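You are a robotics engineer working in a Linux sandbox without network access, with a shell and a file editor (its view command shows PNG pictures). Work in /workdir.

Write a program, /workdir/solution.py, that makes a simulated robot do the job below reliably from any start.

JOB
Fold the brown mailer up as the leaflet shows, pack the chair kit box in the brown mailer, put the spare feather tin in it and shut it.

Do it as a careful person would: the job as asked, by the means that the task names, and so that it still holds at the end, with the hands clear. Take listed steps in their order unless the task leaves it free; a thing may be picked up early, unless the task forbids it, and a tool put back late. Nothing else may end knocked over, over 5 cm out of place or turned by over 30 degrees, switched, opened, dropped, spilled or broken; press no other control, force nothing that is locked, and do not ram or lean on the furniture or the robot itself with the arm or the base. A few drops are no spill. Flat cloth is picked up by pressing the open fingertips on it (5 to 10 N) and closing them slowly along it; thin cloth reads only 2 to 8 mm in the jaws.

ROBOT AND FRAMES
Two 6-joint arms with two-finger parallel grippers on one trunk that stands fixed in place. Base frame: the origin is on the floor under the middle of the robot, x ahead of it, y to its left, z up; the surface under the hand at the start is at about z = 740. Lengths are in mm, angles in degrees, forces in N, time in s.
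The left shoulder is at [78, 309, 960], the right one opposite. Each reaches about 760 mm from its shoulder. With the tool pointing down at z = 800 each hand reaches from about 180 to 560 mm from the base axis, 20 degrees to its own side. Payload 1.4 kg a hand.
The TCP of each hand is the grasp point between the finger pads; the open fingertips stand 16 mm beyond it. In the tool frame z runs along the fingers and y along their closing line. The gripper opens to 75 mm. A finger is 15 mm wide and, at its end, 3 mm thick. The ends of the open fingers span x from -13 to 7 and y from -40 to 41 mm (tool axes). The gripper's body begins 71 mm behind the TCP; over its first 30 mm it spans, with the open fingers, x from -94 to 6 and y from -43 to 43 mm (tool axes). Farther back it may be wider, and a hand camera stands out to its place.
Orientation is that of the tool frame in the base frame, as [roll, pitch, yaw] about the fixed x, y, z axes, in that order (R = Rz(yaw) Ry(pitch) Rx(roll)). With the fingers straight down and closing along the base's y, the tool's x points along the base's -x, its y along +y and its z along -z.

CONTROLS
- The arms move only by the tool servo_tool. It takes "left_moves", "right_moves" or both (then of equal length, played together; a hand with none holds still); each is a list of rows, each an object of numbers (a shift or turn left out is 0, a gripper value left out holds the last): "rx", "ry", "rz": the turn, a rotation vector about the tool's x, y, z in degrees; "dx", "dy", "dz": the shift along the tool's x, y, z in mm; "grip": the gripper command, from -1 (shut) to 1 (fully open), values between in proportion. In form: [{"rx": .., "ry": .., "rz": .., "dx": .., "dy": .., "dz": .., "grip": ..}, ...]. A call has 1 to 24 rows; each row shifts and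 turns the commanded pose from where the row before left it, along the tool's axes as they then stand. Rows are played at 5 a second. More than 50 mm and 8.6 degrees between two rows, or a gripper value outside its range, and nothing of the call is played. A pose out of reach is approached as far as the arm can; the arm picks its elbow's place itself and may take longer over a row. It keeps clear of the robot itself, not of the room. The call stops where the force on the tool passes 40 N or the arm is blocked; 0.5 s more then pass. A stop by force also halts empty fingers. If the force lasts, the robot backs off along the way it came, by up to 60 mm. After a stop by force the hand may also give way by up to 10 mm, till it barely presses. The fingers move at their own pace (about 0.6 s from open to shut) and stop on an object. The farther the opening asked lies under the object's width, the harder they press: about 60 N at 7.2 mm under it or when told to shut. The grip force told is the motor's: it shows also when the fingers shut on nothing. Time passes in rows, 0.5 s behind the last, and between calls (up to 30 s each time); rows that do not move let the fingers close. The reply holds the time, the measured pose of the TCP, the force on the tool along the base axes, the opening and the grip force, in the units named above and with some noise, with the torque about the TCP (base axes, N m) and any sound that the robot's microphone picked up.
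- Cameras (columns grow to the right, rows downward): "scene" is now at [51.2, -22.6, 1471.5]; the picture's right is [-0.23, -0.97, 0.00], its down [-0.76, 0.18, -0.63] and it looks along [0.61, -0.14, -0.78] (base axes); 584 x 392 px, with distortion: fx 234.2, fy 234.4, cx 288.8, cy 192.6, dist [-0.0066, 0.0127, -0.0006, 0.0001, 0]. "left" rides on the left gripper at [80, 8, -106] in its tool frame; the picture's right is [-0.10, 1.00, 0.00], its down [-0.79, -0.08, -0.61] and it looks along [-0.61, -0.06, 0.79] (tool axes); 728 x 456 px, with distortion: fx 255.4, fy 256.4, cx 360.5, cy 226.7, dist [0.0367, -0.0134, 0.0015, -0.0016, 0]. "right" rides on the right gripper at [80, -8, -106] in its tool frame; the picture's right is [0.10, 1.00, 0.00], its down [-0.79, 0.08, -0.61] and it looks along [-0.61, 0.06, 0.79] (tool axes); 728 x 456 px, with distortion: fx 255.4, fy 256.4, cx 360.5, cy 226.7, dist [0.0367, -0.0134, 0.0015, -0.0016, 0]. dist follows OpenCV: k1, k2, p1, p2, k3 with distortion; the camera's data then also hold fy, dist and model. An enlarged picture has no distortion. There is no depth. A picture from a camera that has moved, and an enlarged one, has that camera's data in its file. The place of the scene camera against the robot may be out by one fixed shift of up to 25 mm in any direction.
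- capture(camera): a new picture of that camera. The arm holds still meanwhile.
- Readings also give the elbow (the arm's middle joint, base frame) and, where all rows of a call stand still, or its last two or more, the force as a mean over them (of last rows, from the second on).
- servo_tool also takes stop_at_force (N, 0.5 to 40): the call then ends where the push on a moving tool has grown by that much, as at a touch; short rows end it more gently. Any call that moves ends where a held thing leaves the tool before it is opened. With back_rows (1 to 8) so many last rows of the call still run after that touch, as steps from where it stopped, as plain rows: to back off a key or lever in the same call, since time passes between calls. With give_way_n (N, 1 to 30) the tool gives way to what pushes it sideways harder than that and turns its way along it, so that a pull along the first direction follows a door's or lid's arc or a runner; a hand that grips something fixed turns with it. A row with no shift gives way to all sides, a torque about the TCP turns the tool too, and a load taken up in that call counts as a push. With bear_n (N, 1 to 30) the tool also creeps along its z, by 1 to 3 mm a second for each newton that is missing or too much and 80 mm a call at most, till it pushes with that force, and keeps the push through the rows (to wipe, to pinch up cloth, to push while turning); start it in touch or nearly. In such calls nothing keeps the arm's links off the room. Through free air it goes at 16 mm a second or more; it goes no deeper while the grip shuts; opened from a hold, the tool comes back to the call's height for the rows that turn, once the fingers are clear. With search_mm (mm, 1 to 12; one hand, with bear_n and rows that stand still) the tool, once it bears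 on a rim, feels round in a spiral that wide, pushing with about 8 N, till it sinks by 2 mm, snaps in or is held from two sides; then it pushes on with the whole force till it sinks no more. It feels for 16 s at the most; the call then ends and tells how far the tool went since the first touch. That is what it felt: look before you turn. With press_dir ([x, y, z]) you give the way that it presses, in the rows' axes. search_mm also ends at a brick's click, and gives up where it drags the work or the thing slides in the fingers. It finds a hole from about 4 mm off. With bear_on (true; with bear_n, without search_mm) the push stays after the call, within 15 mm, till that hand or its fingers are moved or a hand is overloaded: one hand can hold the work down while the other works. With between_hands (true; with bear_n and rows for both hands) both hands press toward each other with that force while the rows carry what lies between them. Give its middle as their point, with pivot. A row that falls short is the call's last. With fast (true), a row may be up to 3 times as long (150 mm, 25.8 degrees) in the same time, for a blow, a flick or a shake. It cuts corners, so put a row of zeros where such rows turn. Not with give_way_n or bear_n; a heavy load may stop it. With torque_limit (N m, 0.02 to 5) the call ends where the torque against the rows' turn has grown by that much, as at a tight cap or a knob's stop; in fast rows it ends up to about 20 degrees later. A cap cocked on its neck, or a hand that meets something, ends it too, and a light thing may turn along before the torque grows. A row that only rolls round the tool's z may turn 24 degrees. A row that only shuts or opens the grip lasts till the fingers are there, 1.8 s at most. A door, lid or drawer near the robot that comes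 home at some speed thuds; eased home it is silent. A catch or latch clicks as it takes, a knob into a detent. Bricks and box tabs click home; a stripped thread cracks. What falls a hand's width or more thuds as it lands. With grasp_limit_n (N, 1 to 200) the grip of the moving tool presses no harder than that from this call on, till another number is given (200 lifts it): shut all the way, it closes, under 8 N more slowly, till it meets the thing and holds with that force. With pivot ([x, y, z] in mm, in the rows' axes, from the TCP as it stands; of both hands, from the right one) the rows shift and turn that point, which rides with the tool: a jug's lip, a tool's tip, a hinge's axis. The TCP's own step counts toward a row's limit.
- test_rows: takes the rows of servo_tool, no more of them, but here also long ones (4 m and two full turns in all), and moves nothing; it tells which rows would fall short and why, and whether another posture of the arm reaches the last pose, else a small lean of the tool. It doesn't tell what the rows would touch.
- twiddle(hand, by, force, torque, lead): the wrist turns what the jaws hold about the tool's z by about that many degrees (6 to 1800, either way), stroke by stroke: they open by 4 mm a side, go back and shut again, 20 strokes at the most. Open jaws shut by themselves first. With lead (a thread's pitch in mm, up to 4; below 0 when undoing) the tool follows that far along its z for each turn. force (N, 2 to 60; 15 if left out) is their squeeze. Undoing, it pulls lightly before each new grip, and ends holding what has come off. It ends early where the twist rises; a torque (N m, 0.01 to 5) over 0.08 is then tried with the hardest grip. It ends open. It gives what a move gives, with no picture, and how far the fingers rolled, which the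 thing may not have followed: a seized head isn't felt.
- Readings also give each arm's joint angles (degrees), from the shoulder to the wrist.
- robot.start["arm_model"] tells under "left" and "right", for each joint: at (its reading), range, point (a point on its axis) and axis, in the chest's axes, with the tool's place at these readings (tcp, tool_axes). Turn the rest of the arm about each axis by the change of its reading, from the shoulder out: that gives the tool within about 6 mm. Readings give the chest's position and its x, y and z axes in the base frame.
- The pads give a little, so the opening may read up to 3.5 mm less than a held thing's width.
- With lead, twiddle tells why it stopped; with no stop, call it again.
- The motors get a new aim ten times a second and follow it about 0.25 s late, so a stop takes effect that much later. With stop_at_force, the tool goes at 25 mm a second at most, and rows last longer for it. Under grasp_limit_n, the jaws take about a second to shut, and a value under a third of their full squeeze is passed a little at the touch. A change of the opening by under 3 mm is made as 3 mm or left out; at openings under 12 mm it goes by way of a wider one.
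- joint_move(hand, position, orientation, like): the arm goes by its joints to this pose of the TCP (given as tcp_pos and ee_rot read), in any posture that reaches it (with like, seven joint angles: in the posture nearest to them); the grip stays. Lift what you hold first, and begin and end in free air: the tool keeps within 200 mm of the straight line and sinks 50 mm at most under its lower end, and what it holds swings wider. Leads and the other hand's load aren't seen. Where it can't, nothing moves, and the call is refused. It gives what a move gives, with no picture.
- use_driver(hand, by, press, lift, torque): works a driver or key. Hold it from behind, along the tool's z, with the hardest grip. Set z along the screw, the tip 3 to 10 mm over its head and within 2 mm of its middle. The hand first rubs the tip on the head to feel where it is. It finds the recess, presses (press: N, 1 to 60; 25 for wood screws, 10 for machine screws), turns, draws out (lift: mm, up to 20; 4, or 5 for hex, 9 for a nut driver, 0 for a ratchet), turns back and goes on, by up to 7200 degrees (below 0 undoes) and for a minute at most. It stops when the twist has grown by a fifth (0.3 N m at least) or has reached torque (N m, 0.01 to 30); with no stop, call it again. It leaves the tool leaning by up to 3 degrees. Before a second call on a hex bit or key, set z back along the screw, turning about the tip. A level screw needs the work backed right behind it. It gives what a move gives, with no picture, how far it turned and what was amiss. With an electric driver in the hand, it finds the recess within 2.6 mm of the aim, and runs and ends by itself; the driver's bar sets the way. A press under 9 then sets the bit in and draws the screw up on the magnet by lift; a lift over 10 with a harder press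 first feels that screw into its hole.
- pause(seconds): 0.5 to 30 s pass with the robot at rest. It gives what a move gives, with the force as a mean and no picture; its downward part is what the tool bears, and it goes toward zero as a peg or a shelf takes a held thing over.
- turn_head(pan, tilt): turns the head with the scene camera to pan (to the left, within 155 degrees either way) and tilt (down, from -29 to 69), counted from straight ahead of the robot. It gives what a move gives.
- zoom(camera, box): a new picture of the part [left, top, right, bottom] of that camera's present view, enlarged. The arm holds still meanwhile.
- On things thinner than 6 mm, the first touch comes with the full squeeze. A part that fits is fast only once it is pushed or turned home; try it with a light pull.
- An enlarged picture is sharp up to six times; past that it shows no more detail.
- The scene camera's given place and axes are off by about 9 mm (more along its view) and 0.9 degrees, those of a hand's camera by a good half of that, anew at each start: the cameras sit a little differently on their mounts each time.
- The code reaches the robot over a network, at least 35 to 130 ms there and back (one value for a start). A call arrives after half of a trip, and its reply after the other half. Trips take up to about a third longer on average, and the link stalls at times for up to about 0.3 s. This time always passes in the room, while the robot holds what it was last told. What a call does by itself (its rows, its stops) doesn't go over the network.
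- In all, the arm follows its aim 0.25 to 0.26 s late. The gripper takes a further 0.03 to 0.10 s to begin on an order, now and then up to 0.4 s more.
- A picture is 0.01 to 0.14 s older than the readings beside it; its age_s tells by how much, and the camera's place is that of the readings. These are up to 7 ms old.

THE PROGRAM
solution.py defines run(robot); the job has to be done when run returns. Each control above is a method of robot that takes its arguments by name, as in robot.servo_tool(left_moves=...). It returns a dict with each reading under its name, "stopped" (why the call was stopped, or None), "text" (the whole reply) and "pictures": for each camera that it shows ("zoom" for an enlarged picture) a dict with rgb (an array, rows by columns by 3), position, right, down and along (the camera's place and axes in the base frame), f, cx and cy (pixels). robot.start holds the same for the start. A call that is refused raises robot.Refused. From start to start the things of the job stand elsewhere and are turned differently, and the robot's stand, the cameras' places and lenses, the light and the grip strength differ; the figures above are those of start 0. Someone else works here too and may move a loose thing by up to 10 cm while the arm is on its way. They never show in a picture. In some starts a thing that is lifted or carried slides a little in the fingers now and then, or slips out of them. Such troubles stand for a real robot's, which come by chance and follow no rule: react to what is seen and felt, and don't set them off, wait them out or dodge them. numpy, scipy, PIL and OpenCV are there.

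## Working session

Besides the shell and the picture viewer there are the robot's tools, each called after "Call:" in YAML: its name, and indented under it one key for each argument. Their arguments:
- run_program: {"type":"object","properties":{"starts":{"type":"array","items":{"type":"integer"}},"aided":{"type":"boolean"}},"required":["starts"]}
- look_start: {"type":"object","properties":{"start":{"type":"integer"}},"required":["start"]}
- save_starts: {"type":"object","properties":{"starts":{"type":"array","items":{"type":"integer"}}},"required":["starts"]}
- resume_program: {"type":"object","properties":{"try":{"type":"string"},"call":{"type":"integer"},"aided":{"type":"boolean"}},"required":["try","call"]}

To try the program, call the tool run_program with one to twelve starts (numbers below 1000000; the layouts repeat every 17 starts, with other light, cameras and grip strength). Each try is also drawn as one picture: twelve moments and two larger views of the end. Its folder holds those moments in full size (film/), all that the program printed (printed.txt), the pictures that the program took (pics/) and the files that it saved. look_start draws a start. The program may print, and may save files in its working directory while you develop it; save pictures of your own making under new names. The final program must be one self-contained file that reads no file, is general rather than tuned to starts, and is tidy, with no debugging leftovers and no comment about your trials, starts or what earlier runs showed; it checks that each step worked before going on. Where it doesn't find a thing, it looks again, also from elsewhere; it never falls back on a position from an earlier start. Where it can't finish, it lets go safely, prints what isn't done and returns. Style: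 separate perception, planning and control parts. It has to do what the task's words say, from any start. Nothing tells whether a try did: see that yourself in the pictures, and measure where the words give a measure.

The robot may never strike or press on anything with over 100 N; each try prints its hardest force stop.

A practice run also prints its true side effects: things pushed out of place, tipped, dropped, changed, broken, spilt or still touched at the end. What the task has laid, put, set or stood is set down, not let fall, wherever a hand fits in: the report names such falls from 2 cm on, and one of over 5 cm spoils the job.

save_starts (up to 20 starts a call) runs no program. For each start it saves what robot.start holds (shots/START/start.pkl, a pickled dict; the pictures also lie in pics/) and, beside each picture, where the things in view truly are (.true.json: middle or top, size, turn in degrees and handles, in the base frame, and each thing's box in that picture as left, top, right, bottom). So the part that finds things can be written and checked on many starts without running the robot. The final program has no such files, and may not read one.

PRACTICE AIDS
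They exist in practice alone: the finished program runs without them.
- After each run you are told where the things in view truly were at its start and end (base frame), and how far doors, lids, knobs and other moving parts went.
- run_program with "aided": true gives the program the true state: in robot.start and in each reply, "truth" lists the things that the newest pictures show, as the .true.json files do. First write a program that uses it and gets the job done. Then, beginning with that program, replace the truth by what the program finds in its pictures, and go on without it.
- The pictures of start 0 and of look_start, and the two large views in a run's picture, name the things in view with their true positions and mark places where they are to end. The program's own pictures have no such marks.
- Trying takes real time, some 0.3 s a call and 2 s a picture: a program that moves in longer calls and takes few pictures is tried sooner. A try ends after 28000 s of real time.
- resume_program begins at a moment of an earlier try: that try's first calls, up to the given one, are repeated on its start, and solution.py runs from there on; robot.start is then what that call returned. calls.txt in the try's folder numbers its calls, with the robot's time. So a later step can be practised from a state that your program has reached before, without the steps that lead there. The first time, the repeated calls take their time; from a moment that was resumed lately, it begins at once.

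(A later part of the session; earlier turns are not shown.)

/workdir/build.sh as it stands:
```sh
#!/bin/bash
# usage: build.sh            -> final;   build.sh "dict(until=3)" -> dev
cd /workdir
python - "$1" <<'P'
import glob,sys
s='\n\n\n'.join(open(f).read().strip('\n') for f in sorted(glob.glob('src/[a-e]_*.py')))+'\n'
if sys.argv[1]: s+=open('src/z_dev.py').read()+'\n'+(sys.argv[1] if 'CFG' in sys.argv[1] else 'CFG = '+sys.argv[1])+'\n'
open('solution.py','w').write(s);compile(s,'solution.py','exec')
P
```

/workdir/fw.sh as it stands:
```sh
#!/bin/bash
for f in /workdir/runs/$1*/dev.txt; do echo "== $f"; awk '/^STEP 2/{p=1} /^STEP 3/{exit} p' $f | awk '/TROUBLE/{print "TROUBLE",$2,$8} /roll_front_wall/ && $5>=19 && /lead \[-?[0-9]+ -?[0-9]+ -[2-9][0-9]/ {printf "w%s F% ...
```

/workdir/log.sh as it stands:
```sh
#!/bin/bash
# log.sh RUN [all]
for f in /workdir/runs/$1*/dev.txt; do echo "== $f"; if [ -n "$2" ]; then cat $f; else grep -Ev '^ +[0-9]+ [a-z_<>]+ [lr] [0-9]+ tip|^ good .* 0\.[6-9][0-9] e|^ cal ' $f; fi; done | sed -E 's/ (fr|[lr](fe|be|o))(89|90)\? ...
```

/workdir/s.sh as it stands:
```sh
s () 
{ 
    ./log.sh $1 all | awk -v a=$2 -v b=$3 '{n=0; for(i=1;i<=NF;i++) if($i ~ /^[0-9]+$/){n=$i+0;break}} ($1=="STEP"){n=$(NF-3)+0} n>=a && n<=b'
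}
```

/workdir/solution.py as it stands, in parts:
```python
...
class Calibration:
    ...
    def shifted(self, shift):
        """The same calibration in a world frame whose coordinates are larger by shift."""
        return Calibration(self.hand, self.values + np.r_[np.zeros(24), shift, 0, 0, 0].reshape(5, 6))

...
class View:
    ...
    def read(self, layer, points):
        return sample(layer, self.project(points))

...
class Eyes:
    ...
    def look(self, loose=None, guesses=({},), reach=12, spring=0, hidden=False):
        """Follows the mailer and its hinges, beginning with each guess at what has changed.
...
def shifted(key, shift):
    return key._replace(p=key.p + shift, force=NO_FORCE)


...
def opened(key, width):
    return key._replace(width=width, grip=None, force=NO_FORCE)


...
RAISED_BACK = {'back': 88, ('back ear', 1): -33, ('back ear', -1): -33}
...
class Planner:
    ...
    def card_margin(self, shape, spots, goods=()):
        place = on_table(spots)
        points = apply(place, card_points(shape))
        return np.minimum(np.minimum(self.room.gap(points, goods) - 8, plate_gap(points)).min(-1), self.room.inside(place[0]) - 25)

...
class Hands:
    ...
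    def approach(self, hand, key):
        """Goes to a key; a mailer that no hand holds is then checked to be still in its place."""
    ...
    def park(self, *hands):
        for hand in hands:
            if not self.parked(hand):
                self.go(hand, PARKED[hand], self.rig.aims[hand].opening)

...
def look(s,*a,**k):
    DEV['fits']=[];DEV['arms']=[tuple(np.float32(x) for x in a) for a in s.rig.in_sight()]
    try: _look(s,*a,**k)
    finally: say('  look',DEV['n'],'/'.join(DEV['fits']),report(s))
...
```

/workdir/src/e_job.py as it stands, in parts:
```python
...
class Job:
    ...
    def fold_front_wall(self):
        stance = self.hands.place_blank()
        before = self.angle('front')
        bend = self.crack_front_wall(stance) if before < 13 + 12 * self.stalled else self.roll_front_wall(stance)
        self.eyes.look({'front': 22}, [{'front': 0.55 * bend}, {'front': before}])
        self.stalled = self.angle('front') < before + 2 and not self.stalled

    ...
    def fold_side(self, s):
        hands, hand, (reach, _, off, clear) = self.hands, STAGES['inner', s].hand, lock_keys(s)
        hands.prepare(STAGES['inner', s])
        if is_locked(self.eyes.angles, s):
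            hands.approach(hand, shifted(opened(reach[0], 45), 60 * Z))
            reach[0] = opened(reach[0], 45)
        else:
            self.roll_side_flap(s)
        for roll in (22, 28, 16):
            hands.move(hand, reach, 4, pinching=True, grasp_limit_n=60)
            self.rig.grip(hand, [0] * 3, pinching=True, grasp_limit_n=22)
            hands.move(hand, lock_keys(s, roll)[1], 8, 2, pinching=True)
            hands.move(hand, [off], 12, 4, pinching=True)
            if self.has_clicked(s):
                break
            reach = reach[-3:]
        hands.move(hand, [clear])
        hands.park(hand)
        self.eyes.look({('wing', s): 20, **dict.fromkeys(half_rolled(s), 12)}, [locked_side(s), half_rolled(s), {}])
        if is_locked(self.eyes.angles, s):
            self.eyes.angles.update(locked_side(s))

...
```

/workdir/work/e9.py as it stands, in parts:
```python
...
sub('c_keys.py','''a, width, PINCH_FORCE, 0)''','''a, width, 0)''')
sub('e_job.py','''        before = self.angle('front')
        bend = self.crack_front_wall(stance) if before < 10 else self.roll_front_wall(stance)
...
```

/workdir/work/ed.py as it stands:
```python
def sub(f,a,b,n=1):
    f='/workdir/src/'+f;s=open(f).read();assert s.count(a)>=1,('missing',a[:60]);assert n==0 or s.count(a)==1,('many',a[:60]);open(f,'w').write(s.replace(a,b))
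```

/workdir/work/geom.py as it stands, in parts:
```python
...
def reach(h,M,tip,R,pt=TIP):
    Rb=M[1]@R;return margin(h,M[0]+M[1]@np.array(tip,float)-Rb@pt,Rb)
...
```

Call:
run_program:
  starts: [68,70,71,74,76,77,81,82]
  aided: true

```text
start 68: the program ran to its end; ended at 198 s after 107 calls; force stops 0; side effects: none; picture: runs/119_start68/film.png
truly, at the start (base frame, mm): brown mailer middle [408.0, -193.0, 741.0], turned -100.0 degrees; chair kit box middle [512.0, 184.0, 751.0], turned -18.0 degrees; brown mailer inside top [412.0, -193.0, 743.0], turned -100.0 degrees; spare feather tin middle [347.0, 88.0, 749.0], turned -21.0 degrees; brown mailer front wall middle [326.0, -178.0, 741.0], turned to 0.0 degrees (shut 90.0, open 0.0); brown mailer right front ear middle [306.0, -299.0, 741.0], turned to -0.0 degrees (shut 90.0, open 0.0); brown mailer right outer wall middle [384.0, -327.0, 741.0], turned to -0.0 degrees (shut 90.0, open 0.0); brown mailer left front ear middle [349.0, -58.0, 741.0], turned to -0.0 degrees (shut 90.0, open 0.0); brown mailer back wall middle [491.0, -208.0, 741.0], turned to -0.0 degrees (shut 90.0, open 0.0); brown mailer right wall top middle [378.0, -362.0, 741.0], turned to -0.0 degrees (shut 90.0, open 0.0); brown mailer left outer wall middle [433.0, -59.0, 741.0], turned to -0.0 degrees (shut 90.0, open 0.0); brown mailer right back ear middle [468.0, -328.0, 741.0], turned to 0.0 degrees (shut 90.0, open 0.0); brown mailer right inner wall middle [372.0, -396.0, 741.0], turned to -0.0 degrees (shut 90.0, open 0.0); brown mailer left wall top middle [439.0, -24.0, 741.0], turned to -0.0 degrees (shut 90.0, open 0.0); brown mailer left back ear middle [511.0, -87.0, 741.0], turned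 to 0.0 degrees (shut 90.0, open 0.0); brown mailer lid middle [572.0, -222.0, 741.0], turned to -0.0 degrees (shut 90.0, open 0.0)
truly, at the end (base frame, mm): brown mailer middle [416.0, -191.0, 742.0], turned -100.0 degrees; chair kit box middle [512.0, 184.0, 751.0], turned -18.0 degrees; brown mailer inside top [420.0, -191.0, 743.0], turned -100.0 degrees; spare feather tin middle [347.0, 88.0, 749.0], turned -21.0 degrees; brown mailer front wall middle [358.0, -180.0, 773.0], turned to 75.8 degrees (shut 90.0, open 0.0); brown mailer right front ear middle [337.0, -301.0, 772.0], turned to 0.6 degrees (shut 90.0, open 0.0); brown mailer right outer wall middle [393.0, -325.0, 742.0], turned to 0.1 degrees (shut 90.0, open 0.0); brown mailer right wall top middle [387.0, -360.0, 742.0], turned to -0.1 degrees (shut 90.0, open 0.0); brown mailer left front ear middle [379.0, -60.0, 772.0], turned to 0.0 degrees (shut 90.0, open 0.0); brown mailer back wall middle [499.0, -205.0, 742.0], turned to -0.0 degrees (shut 90.0, open 0.0); brown mailer right back ear middle [476.0, -326.0, 742.0], turned to 0.3 degrees (shut 90.0, open 0.0); brown mailer right inner wall middle [381.0, -394.0, 742.0], turned to -0.1 degrees (shut 90.0, open 0.0); brown mailer left outer wall middle [440.0, -57.0, 742.0], turned to 0.0 degrees (shut 90.0, open 0.0); brown mailer left back ear middle [519.0, -84.0, 742.0], turned to 0.0 degrees (shut 90.0, open 0.0); brown mailer left wall top middle [446.0, -21.0, 742.0], turned to -0.0 degrees (shut 90.0, open 0.0); brown mailer lid middle [580.0, -219.0, 742.0], turned to 0.2 degrees (shut 90.0, open 0.0)
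truly, parts that move: brown mailer front wall turns from 90 (shut) to 0 (open) degrees: 0 at the start, 0 to 130.6 on the way, 75.8 at the end; brown mailer right front ear turns from 90 (shut) to 0 (open) degrees: -0 at the start, -2.1 to 0.6 on the way, 0.6 at the end; brown mailer right outer wall turns from 90 (shut) to 0 (open) degrees: -0 at the start, -0 to 0.8 on the way, 0.1 at the end; brown mailer left front ear turns from 90 (shut) to 0 (open) degrees: -0 at the start, -0 to -0 on the way, 0 at the end; brown mailer back wall turns from 90 (shut) to 0 (open) degrees: -0 at the start, -0.2 to 3.1 on the way, -0 at the end; brown mailer right wall top turns from 90 (shut) to 0 (open) degrees: -0 at the start, -0.1 to -0 on the way, -0.1 at the end; brown mailer left outer wall turns from 90 (shut) to 0 (open) degrees: -0 at the start, -0 to 0.1 on the way, 0 at the end; brown mailer right back ear turns from 90 (shut) to 0 (open) degrees: 0 at the start, 0 to 0.3 on the way, 0.3 at the end
0 1 2 2 2 2 GAVE UP until

start 70: the program ran to its end; ended at 197 s after 105 calls; force stops 0; side effects: none; picture: runs/119_start70/film.png
truly, at the start (base frame, mm): brown mailer middle [306.0, -139.0, 741.0], turned -99.0 degrees; chair kit box middle [374.0, 238.0, 751.0], turned 49.0 degrees; brown mailer inside top [310.0, -139.0, 743.0], turned -99.0 degrees; spare feather tin middle [234.0, 107.0, 749.0], turned 80.0 degrees; brown mailer left inner wall middle [338.0, 65.0, 741.0], turned to 0.0 degrees (shut 90.0, open 0.0); brown mailer left wall top middle [332.0, 31.0, 741.0], turned to 0.0 degrees (shut 90.0, open 0.0); brown mailer left outer wall middle [327.0, -4.0, 741.0], turned to 0.0 degrees (shut 90.0, open 0.0); brown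 mailer left front ear middle [243.0, -5.0, 741.0], turned to -0.0 degrees (shut 90.0, open 0.0); brown mailer left back ear middle [406.0, -30.0, 741.0], turned to 0.0 degrees (shut 90.0, open 0.0); brown mailer back wall middle [389.0, -152.0, 741.0], turned to -0.0 degrees (shut 90.0, open 0.0); brown mailer front wall middle [223.0, -126.0, 741.0], turned to -0.0 degrees (shut 90.0, open 0.0); mailer leaflet middle [580.0, 190.0, 873.0], turned -92.0 degrees; brown mailer right outer wall middle [285.0, -273.0, 741.0], turned to -0.0 degrees (shut 90.0, open 0.0); brown mailer right back ear middle [369.0, -273.0, 742.0], turned to 0.0 degrees (shut 90.0, open 0.0); brown mailer right front ear middle [206.0, -247.0, 742.0], turned to 0.0 degrees (shut 90.0, open 0.0); brown mailer lid middle [471.0, -164.0, 741.0], turned to -0.0 degrees (shut 90.0, open 0.0)
truly, at the end (base frame, mm): brown mailer middle [345.0, -173.0, 742.0], turned -98.0 degrees; chair kit box middle [374.0, 238.0, 751.0], turned 49.0 degrees; brown mailer inside top [349.0, -174.0, 743.0], turned -98.0 degrees; spare feather tin middle [234.0, 107.0, 749.0], turned 80.0 degrees; brown mailer front wall middle [286.0, -164.0, 773.0], turned to 75.4 degrees (shut 90.0, open 0.0); brown mailer left front ear middle [305.0, -43.0, 772.0], turned to -0.1 degrees (shut 90.0, open 0.0); brown mailer left outer wall middle [365.0, -39.0, 742.0], turned to 0.3 degrees (shut 90.0, open 0.0); brown mailer right front ear middle [269.0, -286.0, 772.0], turned to 0.0 degrees (shut 90.0, open 0.0); brown mailer left wall top middle [371.0, -3.0, 742.0], turned to -0.0 degrees (shut 90.0, open 0.0); brown mailer back wall middle [429.0, -185.0, 742.0], turned to -0.0 degrees (shut 90.0, open 0.0); brown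 mailer left back ear middle [445.0, -64.0, 742.0], turned to 0.2 degrees (shut 90.0, open 0.0); brown mailer left inner wall middle [376.0, 31.0, 742.0], turned to -0.0 degrees (shut 90.0, open 0.0); brown mailer right outer wall middle [325.0, -308.0, 742.0], turned to 0.1 degrees (shut 90.0, open 0.0); brown mailer right wall top middle [320.0, -343.0, 742.0], turned to -0.1 degrees (shut 90.0, open 0.0); brown mailer right back ear middle [409.0, -306.0, 742.0], turned to 0.1 degrees (shut 90.0, open 0.0); brown mailer lid middle [510.0, -198.0, 742.0], turned to 0.0 degrees (shut 90.0, open 0.0)
truly, parts that move: brown mailer left inner wall turns from 90 (shut) to 0 (open) degrees: 0 at the start, 0 to 0 on the way, -0 at the end; brown mailer left wall top turns from 90 (shut) to 0 (open) degrees: 0 at the start, 0 to 0 on the way, -0 at the end; brown mailer left outer wall turns from 90 (shut) to 0 (open) degrees: 0 at the start, 0 to 0.5 on the way, 0.3 at the end; brown mailer left front ear turns from 90 (shut) to 0 (open) degrees: -0 at the start, -0.1 to -0 on the way, -0.1 at the end; brown mailer left back ear turns from 90 (shut) to 0 (open) degrees: 0 at the start, 0 to 0.2 on the way, 0.2 at the end; brown mailer back wall turns from 90 (shut) to 0 (open) degrees: -0 at the start, -0.1 to -0 on the way, -0 at the end; brown mailer front wall turns from 90 (shut) to 0 (open) degrees: -0 at the start, -0 to 130.9 on the way, 75.4 at the end; brown mailer right outer wall turns from 90 (shut) to 0 (open) degrees: -0 at the start, -0 to 0.2 on the way, 0.1 at the end
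0 1 2 2 2 2 GAVE UP until

start 71: the program ran to its end; ended at 250 s after 126 calls; force stops 0; side effects: none; picture: runs/119_start71/film.png
truly, at the start (base frame, mm): brown mailer middle [274.0, -166.0, 741.0], turned -85.0 degrees; chair kit box middle [263.0, 306.0, 751.0], turned 100.0 degrees; brown mailer inside top [278.0, -165.0, 743.0], turned -85.0 degrees; spare feather tin middle [278.0, 143.0, 749.0], turned -159.0 degrees; brown mailer left inner wall middle [255.0, 40.0, 741.0], turned to -0.0 degrees (shut 90.0, open 0.0); brown mailer left wall top middle [259.0, 6.0, 741.0], turned to -0.0 degrees (shut 90.0, open 0.0); brown mailer left outer wall middle [262.0, -30.0, 741.0], turned to -0.0 degrees (shut 90.0, open 0.0); brown mailer left back ear middle [345.0, -36.0, 741.0], turned to 0.0 degrees (shut 90.0, open 0.0); brown mailer left front ear middle [181.0, -51.0, 741.0], turned to -0.0 degrees (shut 90.0, open 0.0); brown mailer front wall middle [191.0, -173.0, 741.0], turned to 0.0 degrees (shut 90.0, open 0.0); brown mailer back wall middle [358.0, -158.0, 741.0], turned to -0.0 degrees (shut 90.0, open 0.0); brown mailer left lid wing middle [429.0, -35.0, 741.0], turned to 0.0 degrees (shut 90.0, open 0.0); brown mailer lid middle [440.0, -151.0, 741.0], turned to -0.0 degrees (shut 90.0, open 0.0); brown mailer right front ear middle [203.0, -295.0, 741.0], turned to -0.0 degrees (shut 90.0, open 0.0); brown mailer right outer wall middle [286.0, -301.0, 741.0], turned to -0.0 degrees (shut 90.0, open 0.0); brown mailer right back ear middle [367.0, -280.0, 741.0], turned to 0.0 degrees (shut 90.0, open 0.0)
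truly, at the end (base frame, mm): brown mailer middle [354.0, -213.0, 742.0], turned -83.0 degrees; chair kit box middle [263.0, 306.0, 751.0], turned 100.0 degrees; brown mailer inside top [358.0, -213.0, 743.0], turned -83.0 degrees; spare feather tin middle [278.0, 143.0, 749.0], turned -159.0 degrees; brown mailer front wall middle [295.0, -220.0, 773.0], turned to 74.7 degrees (shut 90.0, open 0.0); brown mailer right front ear middle [309.0, -342.0, 771.0], turned to 0.1 degrees (shut 90.0, open 0.0); brown mailer right outer wall middle [370.0, -348.0, 742.0], turned to 0.6 degrees (shut 90.0, open 0.0); brown mailer right wall top middle [374.0, -384.0, 742.0], turned to -0.1 degrees (shut 90.0, open 0.0); brown mailer right inner wall middle [378.0, -419.0, 742.0], turned to -0.1 degrees (shut 90.0, open 0.0); brown mailer right back ear middle [451.0, -325.0, 742.0], turned to 0.3 degrees (shut 90.0, open 0.0); brown mailer back wall middle [438.0, -204.0, 742.0], turned to -0.0 degrees (shut 90.0, open 0.0); brown mailer left front ear middle [281.0, -98.0, 771.0], turned to 0.0 degrees (shut 90.0, open 0.0); brown mailer left outer wall middle [339.0, -78.0, 742.0], turned to 0.1 degrees (shut 90.0, open 0.0); brown mailer left back ear middle [422.0, -82.0, 742.0], turned to 0.0 degrees (shut 90.0, open 0.0); brown mailer left wall top middle [335.0, -42.0, 742.0], turned to -0.1 degrees (shut 90.0, open 0.0); brown mailer right lid wing middle [533.0, -309.0, 742.0], turned to 0.1 degrees (shut 90.0, open 0.0)
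truly, parts that move: brown mailer left inner wall turns from 90 (shut) to 0 (open) degrees: -0 at the start, -0 to -0 on the way, -0 at the end; brown mailer left wall top turns from 90 (shut) to 0 (open) degrees: -0 at the start, -0.1 to -0 on the way, -0.1 at the end; brown mailer left outer wall turns from 90 (shut) to 0 (open) degrees: -0 at the start, -0 to 0.3 on the way, 0.1 at the end; brown mailer left back ear turns from 90 (shut) to 0 (open) degrees: 0 at the start, 0 to 0.1 on the way, 0 at the end; brown mailer left front ear turns from 90 (shut) to 0 (open) degrees: -0 at the start, -0 to -0 on the way, 0 at the end; brown mailer front wall turns from 90 (shut) to 0 (open) degrees: 0 at the start, 0 to 130 on the way, 74.7 at the end; brown mailer back wall turns from 90 (shut) to 0 (open) degrees: -0 at the start, -0.1 to -0 on the way, -0 at the end; brown mailer left lid wing turns from 90 (shut) to 0 (open) degrees: 0 at the start, 0 to 0 on the way, 0 at the end
0 1 2 2 2 2 2 GAVE UP until

start 74: the program ran to its end; ended at 248 s after 125 calls; force stops 0; side effects: none; picture: runs/119_start74/film.png
truly, at the start (base frame, mm): brown mailer middle [439.0, -318.0, 741.0], turned -112.0 degrees; chair kit box middle [381.0, 185.0, 751.0], turned 158.0 degrees; brown mailer inside top [442.0, -320.0, 743.0], turned -112.0 degrees; spare feather tin middle [475.0, -39.0, 749.0], turned -115.0 degrees; brown mailer front wall middle [361.0, -287.0, 741.0], turned to 0.0 degrees (shut 90.0, open 0.0); brown mailer right front ear middle [316.0, -401.0, 741.0], turned to -0.0 degrees (shut 90.0, open 0.0); brown mailer left front ear middle [408.0, -174.0, 741.0], turned to -0.0 degrees (shut 90.0, open 0.0); brown mailer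 right outer wall middle [388.0, -444.0, 741.0], turned to -0.0 degrees (shut 90.0, open 0.0); brown mailer right wall top middle [374.0, -478.0, 741.0], turned to -0.0 degrees (shut 90.0, open 0.0); brown mailer left outer wall middle [489.0, -192.0, 741.0], turned to -0.0 degrees (shut 90.0, open 0.0); brown mailer right inner wall middle [361.0, -510.0, 741.0], turned to -0.0 degrees (shut 90.0, open 0.0); brown mailer back wall middle [517.0, -350.0, 741.0], turned to -0.0 degrees (shut 90.0, open 0.0); brown mailer left wall top middle [503.0, -159.0, 741.0], turned to -0.0 degrees (shut 90.0, open 0.0); brown mailer right back ear middle [469.0, -463.0, 741.0], turned to 0.0 degrees (shut 90.0, open 0.0); brown mailer left inner wall middle [516.0, -126.0, 741.0], turned to -0.0 degrees (shut 90.0, open 0.0); brown mailer left back ear middle [561.0, -235.0, 741.0], turned to 0.0 degrees (shut 90.0, open 0.0)
truly, at the end (base frame, mm): brown mailer middle [391.0, -283.0, 742.0], turned -114.0 degrees; chair kit box middle [452.0, 300.0, 751.0], turned 158.0 degrees; brown mailer inside top [394.0, -285.0, 743.0], turned -114.0 degrees; spare feather tin middle [487.0, 47.0, 749.0], turned -118.0 degrees; brown mailer front wall middle [336.0, -259.0, 773.0], turned to 76.1 degrees (shut 90.0, open 0.0); brown mailer left front ear middle [386.0, -147.0, 772.0], turned to -0.1 degrees (shut 90.0, open 0.0); brown mailer left outer wall middle [446.0, -159.0, 742.0], turned to 0.1 degrees (shut 90.0, open 0.0); brown mailer left wall top middle [460.0, -126.0, 742.0], turned to -0.0 degrees (shut 90.0, open 0.0); brown mailer back wall middle [468.0, -317.0, 742.0], turned to -0.0 degrees (shut 90.0, open 0.0); brown mailer right front ear middle [287.0, -371.0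, 772.0], turned to -0.0 degrees (shut 90.0, open 0.0); brown mailer left back ear middle [516.0, -204.0, 742.0], turned to 0.1 degrees (shut 90.0, open 0.0); brown mailer left inner wall middle [474.0, -94.0, 742.0], turned to -0.0 degrees (shut 90.0, open 0.0); brown mailer right outer wall middle [336.0, -407.0, 742.0], turned to 0.0 degrees (shut 90.0, open 0.0); brown mailer right back ear middle [417.0, -428.0, 742.0], turned to 0.0 degrees (shut 90.0, open 0.0); brown mailer right wall top middle [321.0, -440.0, 742.0], turned to -0.0 degrees (shut 90.0, open 0.0); brown mailer lid middle [543.0, -350.0, 742.0], turned to 0.0 degrees (shut 90.0, open 0.0)
truly, parts that move: brown mailer front wall turns from 90 (shut) to 0 (open) degrees: 0 at the start, 0 to 132.6 on the way, 76.1 at the end; brown mailer right front ear turns from 90 (shut) to 0 (open) degrees: -0 at the start, -0 to -0 on the way, -0 at the end; brown mailer left front ear turns from 90 (shut) to 0 (open) degrees: -0 at the start, -0.1 to -0 on the way, -0.1 at the end; brown mailer right outer wall turns from 90 (shut) to 0 (open) degrees: -0 at the start, -0 to 0.6 on the way, 0 at the end; brown mailer right wall top turns from 90 (shut) to 0 (open) degrees: -0 at the start, -0 to -0 on the way, -0 at the end; brown mailer left outer wall turns from 90 (shut) to 0 (open) degrees: -0 at the start, -0 to 0.4 on the way, 0.1 at the end; brown mailer right inner wall turns from 90 (shut) to 0 (open) degrees: -0 at the start, -0 to -0 on the way, -0 at the end; brown mailer back wall turns from 90 (shut) to 0 (open) degrees: -0 at the start, -0.1 to -0 on the way, -0 at the end
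0 1 2 Trouble in the step "fold the front wall up": the tin is not in the fingers
2 2 2 2 GAVE UP until

start 76: the program ran to its end; ended at 193 s after 103 calls; force stops 0; side effects: none; picture: runs/119_start76/film.png
truly, at the start (base frame, mm): brown mailer middle [416.0, -217.0, 741.0], turned -58.0 degrees; chair kit box middle [488.0, 302.0, 751.0], turned 97.0 degrees; brown mailer inside top [419.0, -215.0, 743.0], turned -58.0 degrees; spare feather tin middle [362.0, 133.0, 749.0], turned -175.0 degrees; brown mailer left front ear middle [281.0, -157.0, 741.0], turned to -0.0 degrees (shut 90.0, open 0.0); brown mailer left outer wall middle [343.0, -102.0, 741.0], turned to -0.0 degrees (shut 90.0, open 0.0); brown mailer front wall middle [345.0, -261.0, 741.0], turned to 0.0 degrees (shut 90.0, open 0.0); brown mailer left wall top middle [324.0, -71.0, 741.0], turned to -0.0 degrees (shut 90.0, open 0.0); brown mailer left back ear middle [420.0, -69.0, 741.0], turned to 0.0 degrees (shut 90.0, open 0.0); brown mailer back wall middle [487.0, -172.0, 741.0], turned to -0.0 degrees (shut 90.0, open 0.0); brown mailer left inner wall middle [305.0, -42.0, 741.0], turned to -0.0 degrees (shut 90.0, open 0.0); brown mailer right front ear middle [412.0, -364.0, 741.0], turned to -0.0 degrees (shut 90.0, open 0.0); brown mailer left lid wing middle [495.0, -30.0, 741.0], turned to 0.0 degrees (shut 90.0, open 0.0); brown mailer right outer wall middle [489.0, -332.0, 741.0], turned to -0.0 degrees (shut 90.0, open 0.0); brown mailer lid middle [557.0, -128.0, 741.0], turned to -0.0 degrees (shut 90.0, open 0.0); brown mailer right back ear middle [551.0, -276.0, 741.0], turned to 0.0 degrees (shut 90.0, open 0.0)
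truly, at the end (base frame, mm): brown mailer middle [419.0, -213.0, 742.0], turned -58.0 degrees; chair kit box middle [488.0, 302.0, 751.0], turned 97.0 degrees; brown mailer inside top [422.0, -211.0, 743.0], turned -58.0 degrees; brown mailer left front ear middle [304.0, -140.0, 772.0], turned to -1.0 degrees (shut 90.0, open 0.0); brown mailer front wall middle [370.0, -244.0, 773.0], turned to 78.4 degrees (shut 90.0, open 0.0); brown mailer left outer wall middle [347.0, -98.0, 742.0], turned to 0.1 degrees (shut 90.0, open 0.0); brown mailer left wall top middle [327.0, -67.0, 742.0], turned to -0.0 degrees (shut 90.0, open 0.0); brown mailer left back ear middle [424.0, -65.0, 742.0], turned to 0.0 degrees (shut 90.0, open 0.0); brown mailer back wall middle [490.0, -168.0, 741.0], turned to -0.0 degrees (shut 90.0, open 0.0); brown mailer left inner wall middle [309.0, -38.0, 742.0], turned to -0.0 degrees (shut 90.0, open 0.0); brown mailer right front ear middle [435.0, -348.0, 772.0], turned to -1.0 degrees (shut 90.0, open 0.0); brown mailer right outer wall middle [491.0, -328.0, 742.0], turned to 0.0 degrees (shut 90.0, open 0.0); brown mailer left lid wing middle [498.0, -26.0, 742.0], turned to 0.0 degrees (shut 90.0, open 0.0); brown mailer lid middle [560.0, -124.0, 742.0], turned to 0.0 degrees (shut 90.0, open 0.0); brown mailer right back ear middle [554.0, -273.0, 742.0], turned to 0.1 degrees (shut 90.0, open 0.0); brown mailer right wall top middle [510.0, -358.0, 742.0], turned to -0.1 degrees (shut 90.0, open 0.0)
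truly, parts that move: brown mailer left front ear turns from 90 (shut) to 0 (open) degrees: -0 at the start, -3.7 to -0 on the way, -1 at the end; brown mailer left outer wall turns from 90 (shut) to 0 (open) degrees: -0 at the start, -0 to 0.6 on the way, 0.1 at the end; brown mailer front wall turns from 90 (shut) to 0 (open) degrees: 0 at the start, 0 to 136.8 on the way, 78.4 at the end; brown mailer left wall top turns from 90 (shut) to 0 (open) degrees: -0 at the start, -0 to -0 on the way, -0 at the end; brown mailer left back ear turns from 90 (shut) to 0 (open) degrees: 0 at the start, 0 to 0 on the way, 0 at the end; brown mailer back wall turns from 90 (shut) to 0 (open) degrees: -0 at the start, -0.4 to -0 on the way, -0 at the end; brown mailer left inner wall turns from 90 (shut) to 0 (open) degrees: -0 at the start, -0 to -0 on the way, -0 at the end; brown mailer right front ear turns from 90 (shut) to 0 (open) degrees: -0 at the start, -3.7 to -0 on the way, -1 at the end
0 1 2 2 2 2 GAVE UP until

start 77: the program ran to its end; ended at 261 s after 131 calls; force stops 0; side effects: none; picture: runs/119_start77/film.png
truly, at the start (base frame, mm): brown mailer middle [445.0, -173.0, 741.0], turned -97.0 degrees; chair kit box middle [432.0, 157.0, 751.0], turned 117.0 degrees; brown mailer inside top [449.0, -173.0, 743.0], turned -97.0 degrees; spare feather tin middle [301.0, 21.0, 749.0], turned 55.0 degrees; brown mailer front wall middle [362.0, -162.0, 741.0], turned to 0.0 degrees (shut 90.0, open 0.0); brown mailer right front ear middle [348.0, -284.0, 741.0], turned to -0.0 degrees (shut 90.0, open 0.0); brown mailer right outer wall middle [428.0, -308.0, 741.0], turned to -0.0 degrees (shut 90.0, open 0.0); brown mailer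 left front ear middle [379.0, -41.0, 741.0], turned to -0.0 degrees (shut 90.0, open 0.0); brown mailer right wall top middle [423.0, -343.0, 741.0], turned to -0.0 degrees (shut 90.0, open 0.0); brown mailer back wall middle [529.0, -184.0, 741.0], turned to -0.0 degrees (shut 90.0, open 0.0); brown mailer left outer wall middle [463.0, -38.0, 741.0], turned to -0.0 degrees (shut 90.0, open 0.0); brown mailer right inner wall middle [419.0, -378.0, 741.0], turned to -0.0 degrees (shut 90.0, open 0.0); brown mailer right back ear middle [511.0, -305.0, 741.0], turned to 0.0 degrees (shut 90.0, open 0.0); brown mailer left wall top middle [467.0, -2.0, 741.0], turned to -0.0 degrees (shut 90.0, open 0.0); brown mailer left back ear middle [543.0, -62.0, 741.0], turned to 0.0 degrees (shut 90.0, open 0.0); brown mailer left inner wall middle [472.0, 32.0, 741.0], turned to -0.0 degrees (shut 90.0, open 0.0)
truly, at the end (base frame, mm): brown mailer middle [385.0, -163.0, 742.0], turned -99.0 degrees; chair kit box middle [367.0, 320.0, 751.0], turned 118.0 degrees; brown mailer inside top [389.0, -163.0, 743.0], turned -99.0 degrees; spare feather tin middle [473.0, 199.0, 749.0], turned 55.0 degrees; brown mailer front wall middle [327.0, -153.0, 773.0], turned to 76.6 degrees (shut 90.0, open 0.0); brown mailer right front ear middle [308.0, -274.0, 772.0], turned to 0.3 degrees (shut 90.0, open 0.0); brown mailer right outer wall middle [363.0, -297.0, 742.0], turned to 0.0 degrees (shut 90.0, open 0.0); brown mailer left front ear middle [347.0, -32.0, 772.0], turned to 0.0 degrees (shut 90.0, open 0.0); brown mailer right wall top middle [357.0, -332.0, 742.0], turned to 0.0 degrees (shut 90.0, open 0.0); brown mailer back wall middle [468.0, -177.0, 742.0], turned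 to -0.0 degrees (shut 90.0, open 0.0); brown mailer right back ear middle [447.0, -297.0, 742.0], turned to 0.3 degrees (shut 90.0, open 0.0); brown mailer right inner wall middle [352.0, -367.0, 742.0], turned to -0.0 degrees (shut 90.0, open 0.0); brown mailer left outer wall middle [407.0, -29.0, 742.0], turned to 0.1 degrees (shut 90.0, open 0.0); brown mailer left wall top middle [413.0, 7.0, 742.0], turned to -0.0 degrees (shut 90.0, open 0.0); brown mailer left back ear middle [487.0, -55.0, 742.0], turned to 0.3 degrees (shut 90.0, open 0.0); brown mailer lid middle [550.0, -190.0, 742.0], turned to 0.0 degrees (shut 90.0, open 0.0)
truly, parts that move: brown mailer front wall turns from 90 (shut) to 0 (open) degrees: 0 at the start, 0 to 133 on the way, 76.6 at the end; brown mailer right front ear turns from 90 (shut) to 0 (open) degrees: -0 at the start, -1.9 to 0.3 on the way, 0.3 at the end; brown mailer right outer wall turns from 90 (shut) to 0 (open) degrees: -0 at the start, -0 to 0.7 on the way, 0 at the end; brown mailer left front ear turns from 90 (shut) to 0 (open) degrees: -0 at the start, -0 to -0 on the way, 0 at the end; brown mailer right wall top turns from 90 (shut) to 0 (open) degrees: -0 at the start, -0.1 to -0 on the way, 0 at the end; brown mailer back wall turns from 90 (shut) to 0 (open) degrees: -0 at the start, -0 to -0 on the way, -0 at the end; brown mailer left outer wall turns from 90 (shut) to 0 (open) degrees: -0 at the start, -0 to 0.6 on the way, 0.1 at the end; brown mailer right inner wall turns from 90 (shut) to 0 (open) degrees: -0 at the start, -0.1 to -0 on the way, -0 at the end
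0 1 2 2 2 2 GAVE UP until

start 81: the program ran to its end; ended at 223 s after 113 calls; force stops 0; side effects: none; picture: runs/119_start81/film.png
truly, at the start (base frame, mm): brown mailer middle [357.0, -107.0, 741.0], turned -42.0 degrees; chair kit box middle [374.0, 287.0, 751.0], turned 113.0 degrees; brown mailer inside top [360.0, -104.0, 743.0], turned -42.0 degrees; spare feather tin middle [321.0, 175.0, 749.0], turned -100.0 degrees; brown mailer left lid wing middle [383.0, 94.0, 741.0], turned to 0.0 degrees (shut 90.0, open 0.0); brown mailer left back ear middle [322.0, 37.0, 741.0], turned to 0.0 degrees (shut 90.0, open 0.0); brown mailer left outer wall middle [256.0, -16.0, 741.0], turned to -0.0 degrees (shut 90.0, open 0.0); brown mailer left front ear middle [211.0, -86.0, 741.0], turned to -0.0 degrees (shut 90.0, open 0.0); brown mailer left wall top middle [230.0, 8.0, 741.0], turned to -0.0 degrees (shut 90.0, open 0.0); brown mailer front wall middle [301.0, -169.0, 741.0], turned to 0.0 degrees (shut 90.0, open 0.0); brown mailer left inner wall middle [204.0, 32.0, 741.0], turned to -0.0 degrees (shut 90.0, open 0.0); brown mailer tuck flap middle [522.0, 76.0, 741.0], turned to -0.0 degrees (shut 90.0, open 0.0); brown mailer lid middle [469.0, 17.0, 741.0], turned to -0.0 degrees (shut 90.0, open 0.0); brown mailer back wall middle [414.0, -44.0, 741.0], turned to -0.0 degrees (shut 90.0, open 0.0); mailer leaflet middle [639.0, 305.0, 873.0], turned -90.0 degrees; brown mailer right front ear middle [393.0, -250.0, 741.0], turned to -0.0 degrees (shut 90.0, open 0.0)
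truly, at the end (base frame, mm): brown mailer middle [357.0, -164.0, 742.0], turned -41.0 degrees; chair kit box middle [374.0, 287.0, 751.0], turned 113.0 degrees; brown mailer inside top [359.0, -161.0, 743.0], turned -41.0 degrees; spare feather tin middle [321.0, 175.0, 749.0], turned -100.0 degrees; brown mailer front wall middle [318.0, -208.0, 773.0], turned to 75.7 degrees (shut 90.0, open 0.0); brown mailer right front ear middle [410.0, -289.0, 772.0], turned to -0.0 degrees (shut 90.0, open 0.0); brown mailer right outer wall middle [459.0, -253.0, 742.0], turned to 0.2 degrees (shut 90.0, open 0.0); brown mailer left front ear middle [225.0, -128.0, 772.0], turned to -0.0 degrees (shut 90.0, open 0.0); brown mailer right wall top middle [486.0, -276.0, 742.0], turned to -0.2 degrees (shut 90.0, open 0.0); brown mailer back wall middle [412.0, -100.0, 742.0], turned to -0.0 degrees (shut 90.0, open 0.0); brown mailer right back ear middle [503.0, -181.0, 742.0], turned to 0.2 degrees (shut 90.0, open 0.0); brown mailer left outer wall middle [254.0, -74.0, 742.0], turned to 0.2 degrees (shut 90.0, open 0.0); brown mailer right inner wall middle [513.0, -299.0, 742.0], turned to -0.1 degrees (shut 90.0, open 0.0); brown mailer left wall top middle [227.0, -51.0, 742.0], turned to -0.2 degrees (shut 90.0, open 0.0); brown mailer left back ear middle [318.0, -21.0, 742.0], turned to 0.9 degrees (shut 90.0, open 0.0); brown mailer lid middle [466.0, -38.0, 742.0], turned to 0.0 degrees (shut 90.0, open 0.0)
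truly, parts that move: brown mailer left lid wing turns from 90 (shut) to 0 (open) degrees: 0 at the start, 0 to 0 on the way, 0 at the end; brown mailer left back ear turns from 90 (shut) to 0 (open) degrees: 0 at the start, 0 to 0.9 on the way, 0.9 at the end; brown mailer left outer wall turns from 90 (shut) to 0 (open) degrees: -0 at the start, -0 to 0.7 on the way, 0.2 at the end; brown mailer left front ear turns from 90 (shut) to 0 (open) degrees: -0 at the start, -0 to -0 on the way, -0 at the end; brown mailer left wall top turns from 90 (shut) to 0 (open) degrees: -0 at the start, -0.2 to -0 on the way, -0.2 at the end; brown mailer front wall turns from 90 (shut) to 0 (open) degrees: 0 at the start, 0 to 131.8 on the way, 75.7 at the end; brown mailer left inner wall turns from 90 (shut) to 0 (open) degrees: -0 at the start, -0 to -0 on the way, 0 at the end; brown mailer tuck flap turns from 90 (shut) to 0 (open) degrees: -0 at the start, -0 to -0 on the way, -0 at the end
0 1 2 2 2 2 2 GAVE UP until

start 82: the program ran to its end; ended at 207 s after 108 calls; force stops 0; side effects: none; picture: runs/119_start82/film.png
truly, at the start (base frame, mm): brown mailer middle [326.0, -97.0, 741.0], turned -95.0 degrees; chair kit box middle [296.0, 391.0, 751.0], turned -1.0 degrees; brown mailer inside top [330.0, -97.0, 743.0], turned -95.0 degrees; spare feather tin middle [230.0, 296.0, 749.0], turned -84.0 degrees; brown mailer left front ear middle [253.0, 32.0, 741.0], turned to -0.0 degrees (shut 90.0, open 0.0); brown mailer left outer wall middle [336.0, 39.0, 741.0], turned to -0.0 degrees (shut 90.0, open 0.0); brown mailer front wall middle [242.0, -90.0, 741.0], turned to 0.0 degrees (shut 90.0, open 0.0); brown mailer left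 wall top middle [339.0, 75.0, 741.0], turned to -0.0 degrees (shut 90.0, open 0.0); brown mailer left inner wall middle [342.0, 110.0, 741.0], turned to -0.0 degrees (shut 90.0, open 0.0); brown mailer left back ear middle [418.0, 19.0, 741.0], turned to 0.0 degrees (shut 90.0, open 0.0); brown mailer back wall middle [410.0, -103.0, 741.0], turned to -0.0 degrees (shut 90.0, open 0.0); brown mailer right front ear middle [234.0, -212.0, 741.0], turned to -0.0 degrees (shut 90.0, open 0.0); mailer leaflet middle [561.0, 343.0, 873.0], turned -90.0 degrees; brown mailer right outer wall middle [315.0, -232.0, 741.0], turned to -0.0 degrees (shut 90.0, open 0.0); brown mailer left lid wing middle [500.0, 6.0, 741.0], turned to 0.0 degrees (shut 90.0, open 0.0); brown mailer lid middle [492.0, -110.0, 741.0], turned to -0.0 degrees (shut 90.0, open 0.0)
truly, at the end (base frame, mm): brown mailer middle [354.0, -115.0, 742.0], turned -94.0 degrees; chair kit box middle [296.0, 391.0, 751.0], turned -1.0 degrees; brown mailer inside top [358.0, -115.0, 743.0], turned -94.0 degrees; spare feather tin middle [230.0, 296.0, 749.0], turned -84.0 degrees; brown mailer front wall middle [297.0, -110.0, 773.0], turned to 79.7 degrees (shut 90.0, open 0.0); brown mailer left front ear middle [306.0, 12.0, 772.0], turned to -1.4 degrees (shut 90.0, open 0.0); brown mailer left outer wall middle [364.0, 21.0, 742.0], turned to 0.0 degrees (shut 90.0, open 0.0); brown mailer left wall top middle [367.0, 57.0, 742.0], turned to -0.0 degrees (shut 90.0, open 0.0); brown mailer back wall middle [438.0, -121.0, 742.0], turned to -0.0 degrees (shut 90.0, open 0.0); brown mailer left back ear middle [445.0, 1.0, 742.0], turned to 0.2 degrees (shut 90.0, open 0.0); brown mailer right front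 ear middle [287.0, -233.0, 772.0], turned to -1.4 degrees (shut 90.0, open 0.0); brown mailer left inner wall middle [370.0, 91.0, 742.0], turned to -0.0 degrees (shut 90.0, open 0.0); brown mailer right outer wall middle [343.0, -250.0, 742.0], turned to 0.0 degrees (shut 90.0, open 0.0); brown mailer right back ear middle [427.0, -243.0, 742.0], turned to 0.0 degrees (shut 90.0, open 0.0); brown mailer lid middle [520.0, -128.0, 742.0], turned to -0.0 degrees (shut 90.0, open 0.0); brown mailer left lid wing middle [528.0, -12.0, 742.0], turned to 0.0 degrees (shut 90.0, open 0.0)
truly, parts that move: brown mailer left front ear turns from 90 (shut) to 0 (open) degrees: -0 at the start, -4.6 to -0 on the way, -1.4 at the end; brown mailer left outer wall turns from 90 (shut) to 0 (open) degrees: -0 at the start, -0 to 0.4 on the way, 0 at the end; brown mailer front wall turns from 90 (shut) to 0 (open) degrees: 0 at the start, 0 to 138.1 on the way, 79.7 at the end; brown mailer left wall top turns from 90 (shut) to 0 (open) degrees: -0 at the start, -0 to -0 on the way, -0 at the end; brown mailer left inner wall turns from 90 (shut) to 0 (open) degrees: -0 at the start, -0 to -0 on the way, -0 at the end; brown mailer left back ear turns from 90 (shut) to 0 (open) degrees: 0 at the start, 0 to 0.2 on the way, 0.2 at the end; brown mailer back wall turns from 90 (shut) to 0 (open) degrees: -0 at the start, -0.1 to 0.1 on the way, -0 at the end; brown mailer right front ear turns from 90 (shut) to 0 (open) degrees: -0 at the start, -4.6 to -0 on the way, -1.4 at the end
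0 1 2 2 2 2 GAVE UP until
```

```bash
cd /workdir; ./fw.sh 119
```

```text
== /workdir/runs/119_start68/dev.txt
[410 -193 -11] fr22 | w58.7 F[-2,16] [412 -193 -11] fr31 | w49.1 F[-1,15] [413 -193 -11] fr46 | w3.7 F[-5,17] [415 -192 -11] fr63(76) |
== /workdir/runs/119_start70/dev.txt
[334 -170 -8] fr23 | w58.0 F[3,16] [337 -171 -8] fr30 | w49.8 F[-2,15] [343 -173 -9] fr40 | w2.2 F[5,14] [343 -173 -9] fr74 |
== /workdir/runs/119_start71/dev.txt
[323 -193 4] fr7(0) | [343 -215 5] fr22 | w58.9 F[-4,15] [344 -215 5] fr31 | w49.4 F[1,12] [347 -215 6] fr42 | w2.3 F[-3,14] [350 -215 6] fr74 |
== /workdir/runs/119_start74/dev.txt
TROUBLE 76 the [441 -319 -22] fr3(0) | [441 -319 -22] fr2 | [390 -282 -23] fr21 | w59.1 F[-5,18] [392 -284 -23] fr29 | w51.8 F[-2,16] [392 -284 -23] fr44 | w2.8 F[-6,17] [392 -284 -24] fr75 |
== /workdir/runs/119_start76/dev.txt
[408 -213 32] fr25 | [409 -212 32] fr36 | [409 -212 32] fr55 | [410 -210 32] fr81(78) |
== /workdir/runs/119_start77/dev.txt
[445 -174 -8] fr22 | w59.0 F[-6,17] [447 -175 -8] fr31 | w52.5 F[-4,16] [450 -176 -8] fr38 | w2.9 F[-3,14] [387 -164 -10] fr74(77) |
== /workdir/runs/119_start81/dev.txt
[348 -178 48] fr22(18) | w60.5 F[2,18] [350 -174 48] fr29(27) | w58.7 F[-4,18] [355 -167 49] fr36(33) | w55.2 F[-3,18] [359 -163 49] fr39 | w2.3 F[-4,17] [358 -164 49] fr76 |
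== /workdir/runs/119_start82/dev.txt
[347 -116 -4] fr24 | w57.9 F[2,16] [351 -116 -4] fr32 | w47.7 F[1,16] [351 -116 -4] fr52 | w2.7 F[-4,14] [350 -116 -4] fr76(80) |
```

```bash
cd /workdir; . s.sh; s 119_start74 61 86 | cut -c1-150 | grep -v "park\|transfer"; s 119_start71 61 92 | cut -c1-150
```

```text
 look 61 0.71:268 [432 -319 -22] e[0.8 -0.8 0 ] 
STEP 2 fold the front wall up call 61 t=78.0 real 80 
 set_aside 61 tin
 62 pick_up l 11 tip [-242 445 79] lead [0 -1 -3] 0.3 F [-4 0 1] w 74.9
 good 63 kit [382 184 -22] 0.93 e[2.1 0.6 -0.2]
 64 pick_up l 5 tip [-239 446 8] lead [-3 0 -2] 0.2 F [-1 0 1] w 74.9
 65 pick_up l 6 tip [-240 445 7] lead [-1 1 -1] 0.4 F [6 1 0] w 45.1
 look 71 0.74:281 [441 -319 -22] e[0.8 0 0 ] fr3(0)
 good 72 kit [451 297 -22] 0.92 e[1 -1.7 -0.2]
 good 72 tin [474 -41 0] 0.81 e[-0.3 -1.3 -0 ]
 set_aside 72 tin
 73 pick_up l 21 tip [-72 270 78] lead [0 0 -2] 0.5 F [-3 1 0] w 74.9
 good 74 tin [475 -41 0] 0.78 e[0.2 -0.8 -0 ]
 75 pick_up l 5 tip [-72 270 9] lead [1 2 -3] 0.5 F [-7 2 1] w 74.9
 76 pick_up l 6 tip [-73 272 4] lead [2 -0 2] 0.4 F [2 -1 -0] w 0.0
 MOVED 77 chair kit box [381 185 751] [71 115 0]
 MOVED 77 spare feather tin [475 -39 749] [12 86 0]
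 77 back_off l 10 tip [-91 276 74] lead [2 -1 2] 0.4 F [-6 2 -2] w 0.0
 look 78 0.74:280/0.74:280/0.74:278/0.55:207 [441 -319 -22] e[0.8 0 0 ] fr3(0)
 look 80 0.74:279/0.74:279/0.74:276/0.55:206 [441 -319 -22] e[0.8 0 0 ] fr2
 good 81 kit [452 297 -22] 0.92 e[1.5 -2.2 -0.2]
 good 81 tin [486 45 0] 0.84 e[-0.5 -1.3 -0 ]
STEP 2 fold the front wall up call 81 t=131.7 real 136 
 82 approach r 10 tip [-2 1 34] lead [2 -1 -1] 0.1 F [-6 -2 1] w 74.9
 look 83 0.73:232 [440 -319 -22] e[0.6 0 0 ] fr2
 85 place_blank r 32 tip [-109 25 61] lead [0 1 2] 0.5 F [1 0 -1] w 74.9
 look 86 0.71:231 [391 -283 -23] e[1 -0.1 0.3] fr2
 61 approach r 13 tip [1 2 34] lead [-1 -2 -1] 0.4 F [-0 -1 2] w 75.0
 look 62 0.70:114 [270 -167 5] e[0.8 0 -0 ] 
 64 place_blank r 30 tip [101 -33 61] lead [2 -0 2] 0.5 F [5 2 -2] w 75.0
 look 65 0.67:194 [331 -190 5] e[0.5 -0.9 -0.4] 
 66 approach r 17 tip [-86 -60 43] lead [1 0 0] 0.7 F [1 -0 -1] w 69.9
 look 67 0.70:213 [331 -190 5] e[0.5 -0.9 -0.4] 
 68 crack_front_wall r 9 tip [-84 -60 3] lead [-26 -8 -17] 7.7 F [1 -2 16] w 70.1
 69 crack_front_wall r 6 tip [-84 -59 3] lead [-26 -9 -17] 7.8 F [-0 -1 14] w 61.6
 70 crack_front_wall r 2 tip [-84 -59 3] lead [-26 -9 -17] 7.8 F [1 -2 15] w 61.6
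 71 crack_front_wall r 8 tip [-74 -59 13] lead [11 -19 -25] 6.9 F [-4 0 14] w 45.6
 73 crack_front_wall r 2 tip [-87 -58 18] lead [23 -20 -30] 8.9 F [-2 -3 14] w 69.0
 74 crack_front_wall r 3 tip [-86 -59 11] lead [1 -1 0] 0.3 F [2 1 2] w 69.7
 75 crack_front_wall r 6 tip [-86 -60 3] lead [-24 -8 -17] 7.2 F [-3 -5 15] w 69.7
 76 crack_front_wall r 6 tip [-88 -59 3] lead [-22 -9 -17] 7.3 F [-1 -3 15] w 61.4
 77 crack_front_wall r 2 tip [-88 -59 3] lead [-22 -9 -17] 7.3 F [-1 -4 14] w 61.4
 78 crack_front_wall r 16 tip [-65 -62 11] lead [23 -15 -35] 9.1 F [-5 2 12] w 20.0
 80 crack_front_wall r 2 tip [-84 -63 28] lead [41 -14 -52] 13.5 F [-2 -1 14] w 68.8
 81 crack_front_wall r 6 tip [-85 -59 12] lead [-1 -1 0] 0.2 F [3 -2 -4] w 69.9
 82 crack_front_wall r 2 tip [-87 -60 71] lead [1 -0 2] 0.3 F [1 1 -2] w 69.9
 look 83 0.67:195/0.67:197 [323 -193 4] e[-0.6 -1 0.1] fr7(0)
STEP 2 fold the front wall up call 83 t=138.5 real 151 
 84 approach r 12 tip [-1 -0 33] lead [1 0 0] 0.6 F [-4 -2 1] w 74.9
 look 85 0.65:194 [323 -193 4] e[-0.6 -1 0.4] fr7(0)
 87 place_blank r 25 tip [43 -33 61] lead [0 -3 2] 0.6 F [-0 -1 -2] w 74.9
 look 88 0.65:208 [344 -215 6] e[0.1 -0.4 0 ] fr7(0)
 89 approach r 11 tip [-87 -60 43] lead [2 0 0] 0.6 F [3 -2 -2] w 68.9
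 look 90 0.68:214 [344 -215 6] e[0.1 -0.4 0 ] fr7(0)
 91 crack_front_wall r 10 tip [-87 -60 2] lead [-31 -2 -15] 7.3 F [-2 -1 18] w 68.9
 92 crack_front_wall r 6 tip [-85 -60 2] lead [-33 -2 -15] 7.8 F [1 -3 16] w 61.4
```

```bash
cd /workdir/work; python - <<'P'
exec(open('ed.py').read())
sub('e_job.py',"""        self.eyes.look({'front': 22}, [{'front': 0.55 * bend}, {'front': before}])
""","""        self.eyes.angles['front'] = 0.55 * bend
        if bend > 100:
            self.hands.park(stance.hand)
        self.eyes.look({'front': 22}, [{}, {'front': before}])
""")
sub('e_job.py',"""            hands.approach(hand, shifted(opened(reach[0], 45), 60 * Z))
            reach[0] = opened(reach[0], 45)
""","""            reach[0] = opened(reach[0], 45)
            hands.approach(hand, shifted(reach[0], 60 * Z))
""")
P
cd ..; ./build.sh; python -m pyflakes solution.py 2>&1 | head
```

```text
python3.13: No module named pyflakes
```

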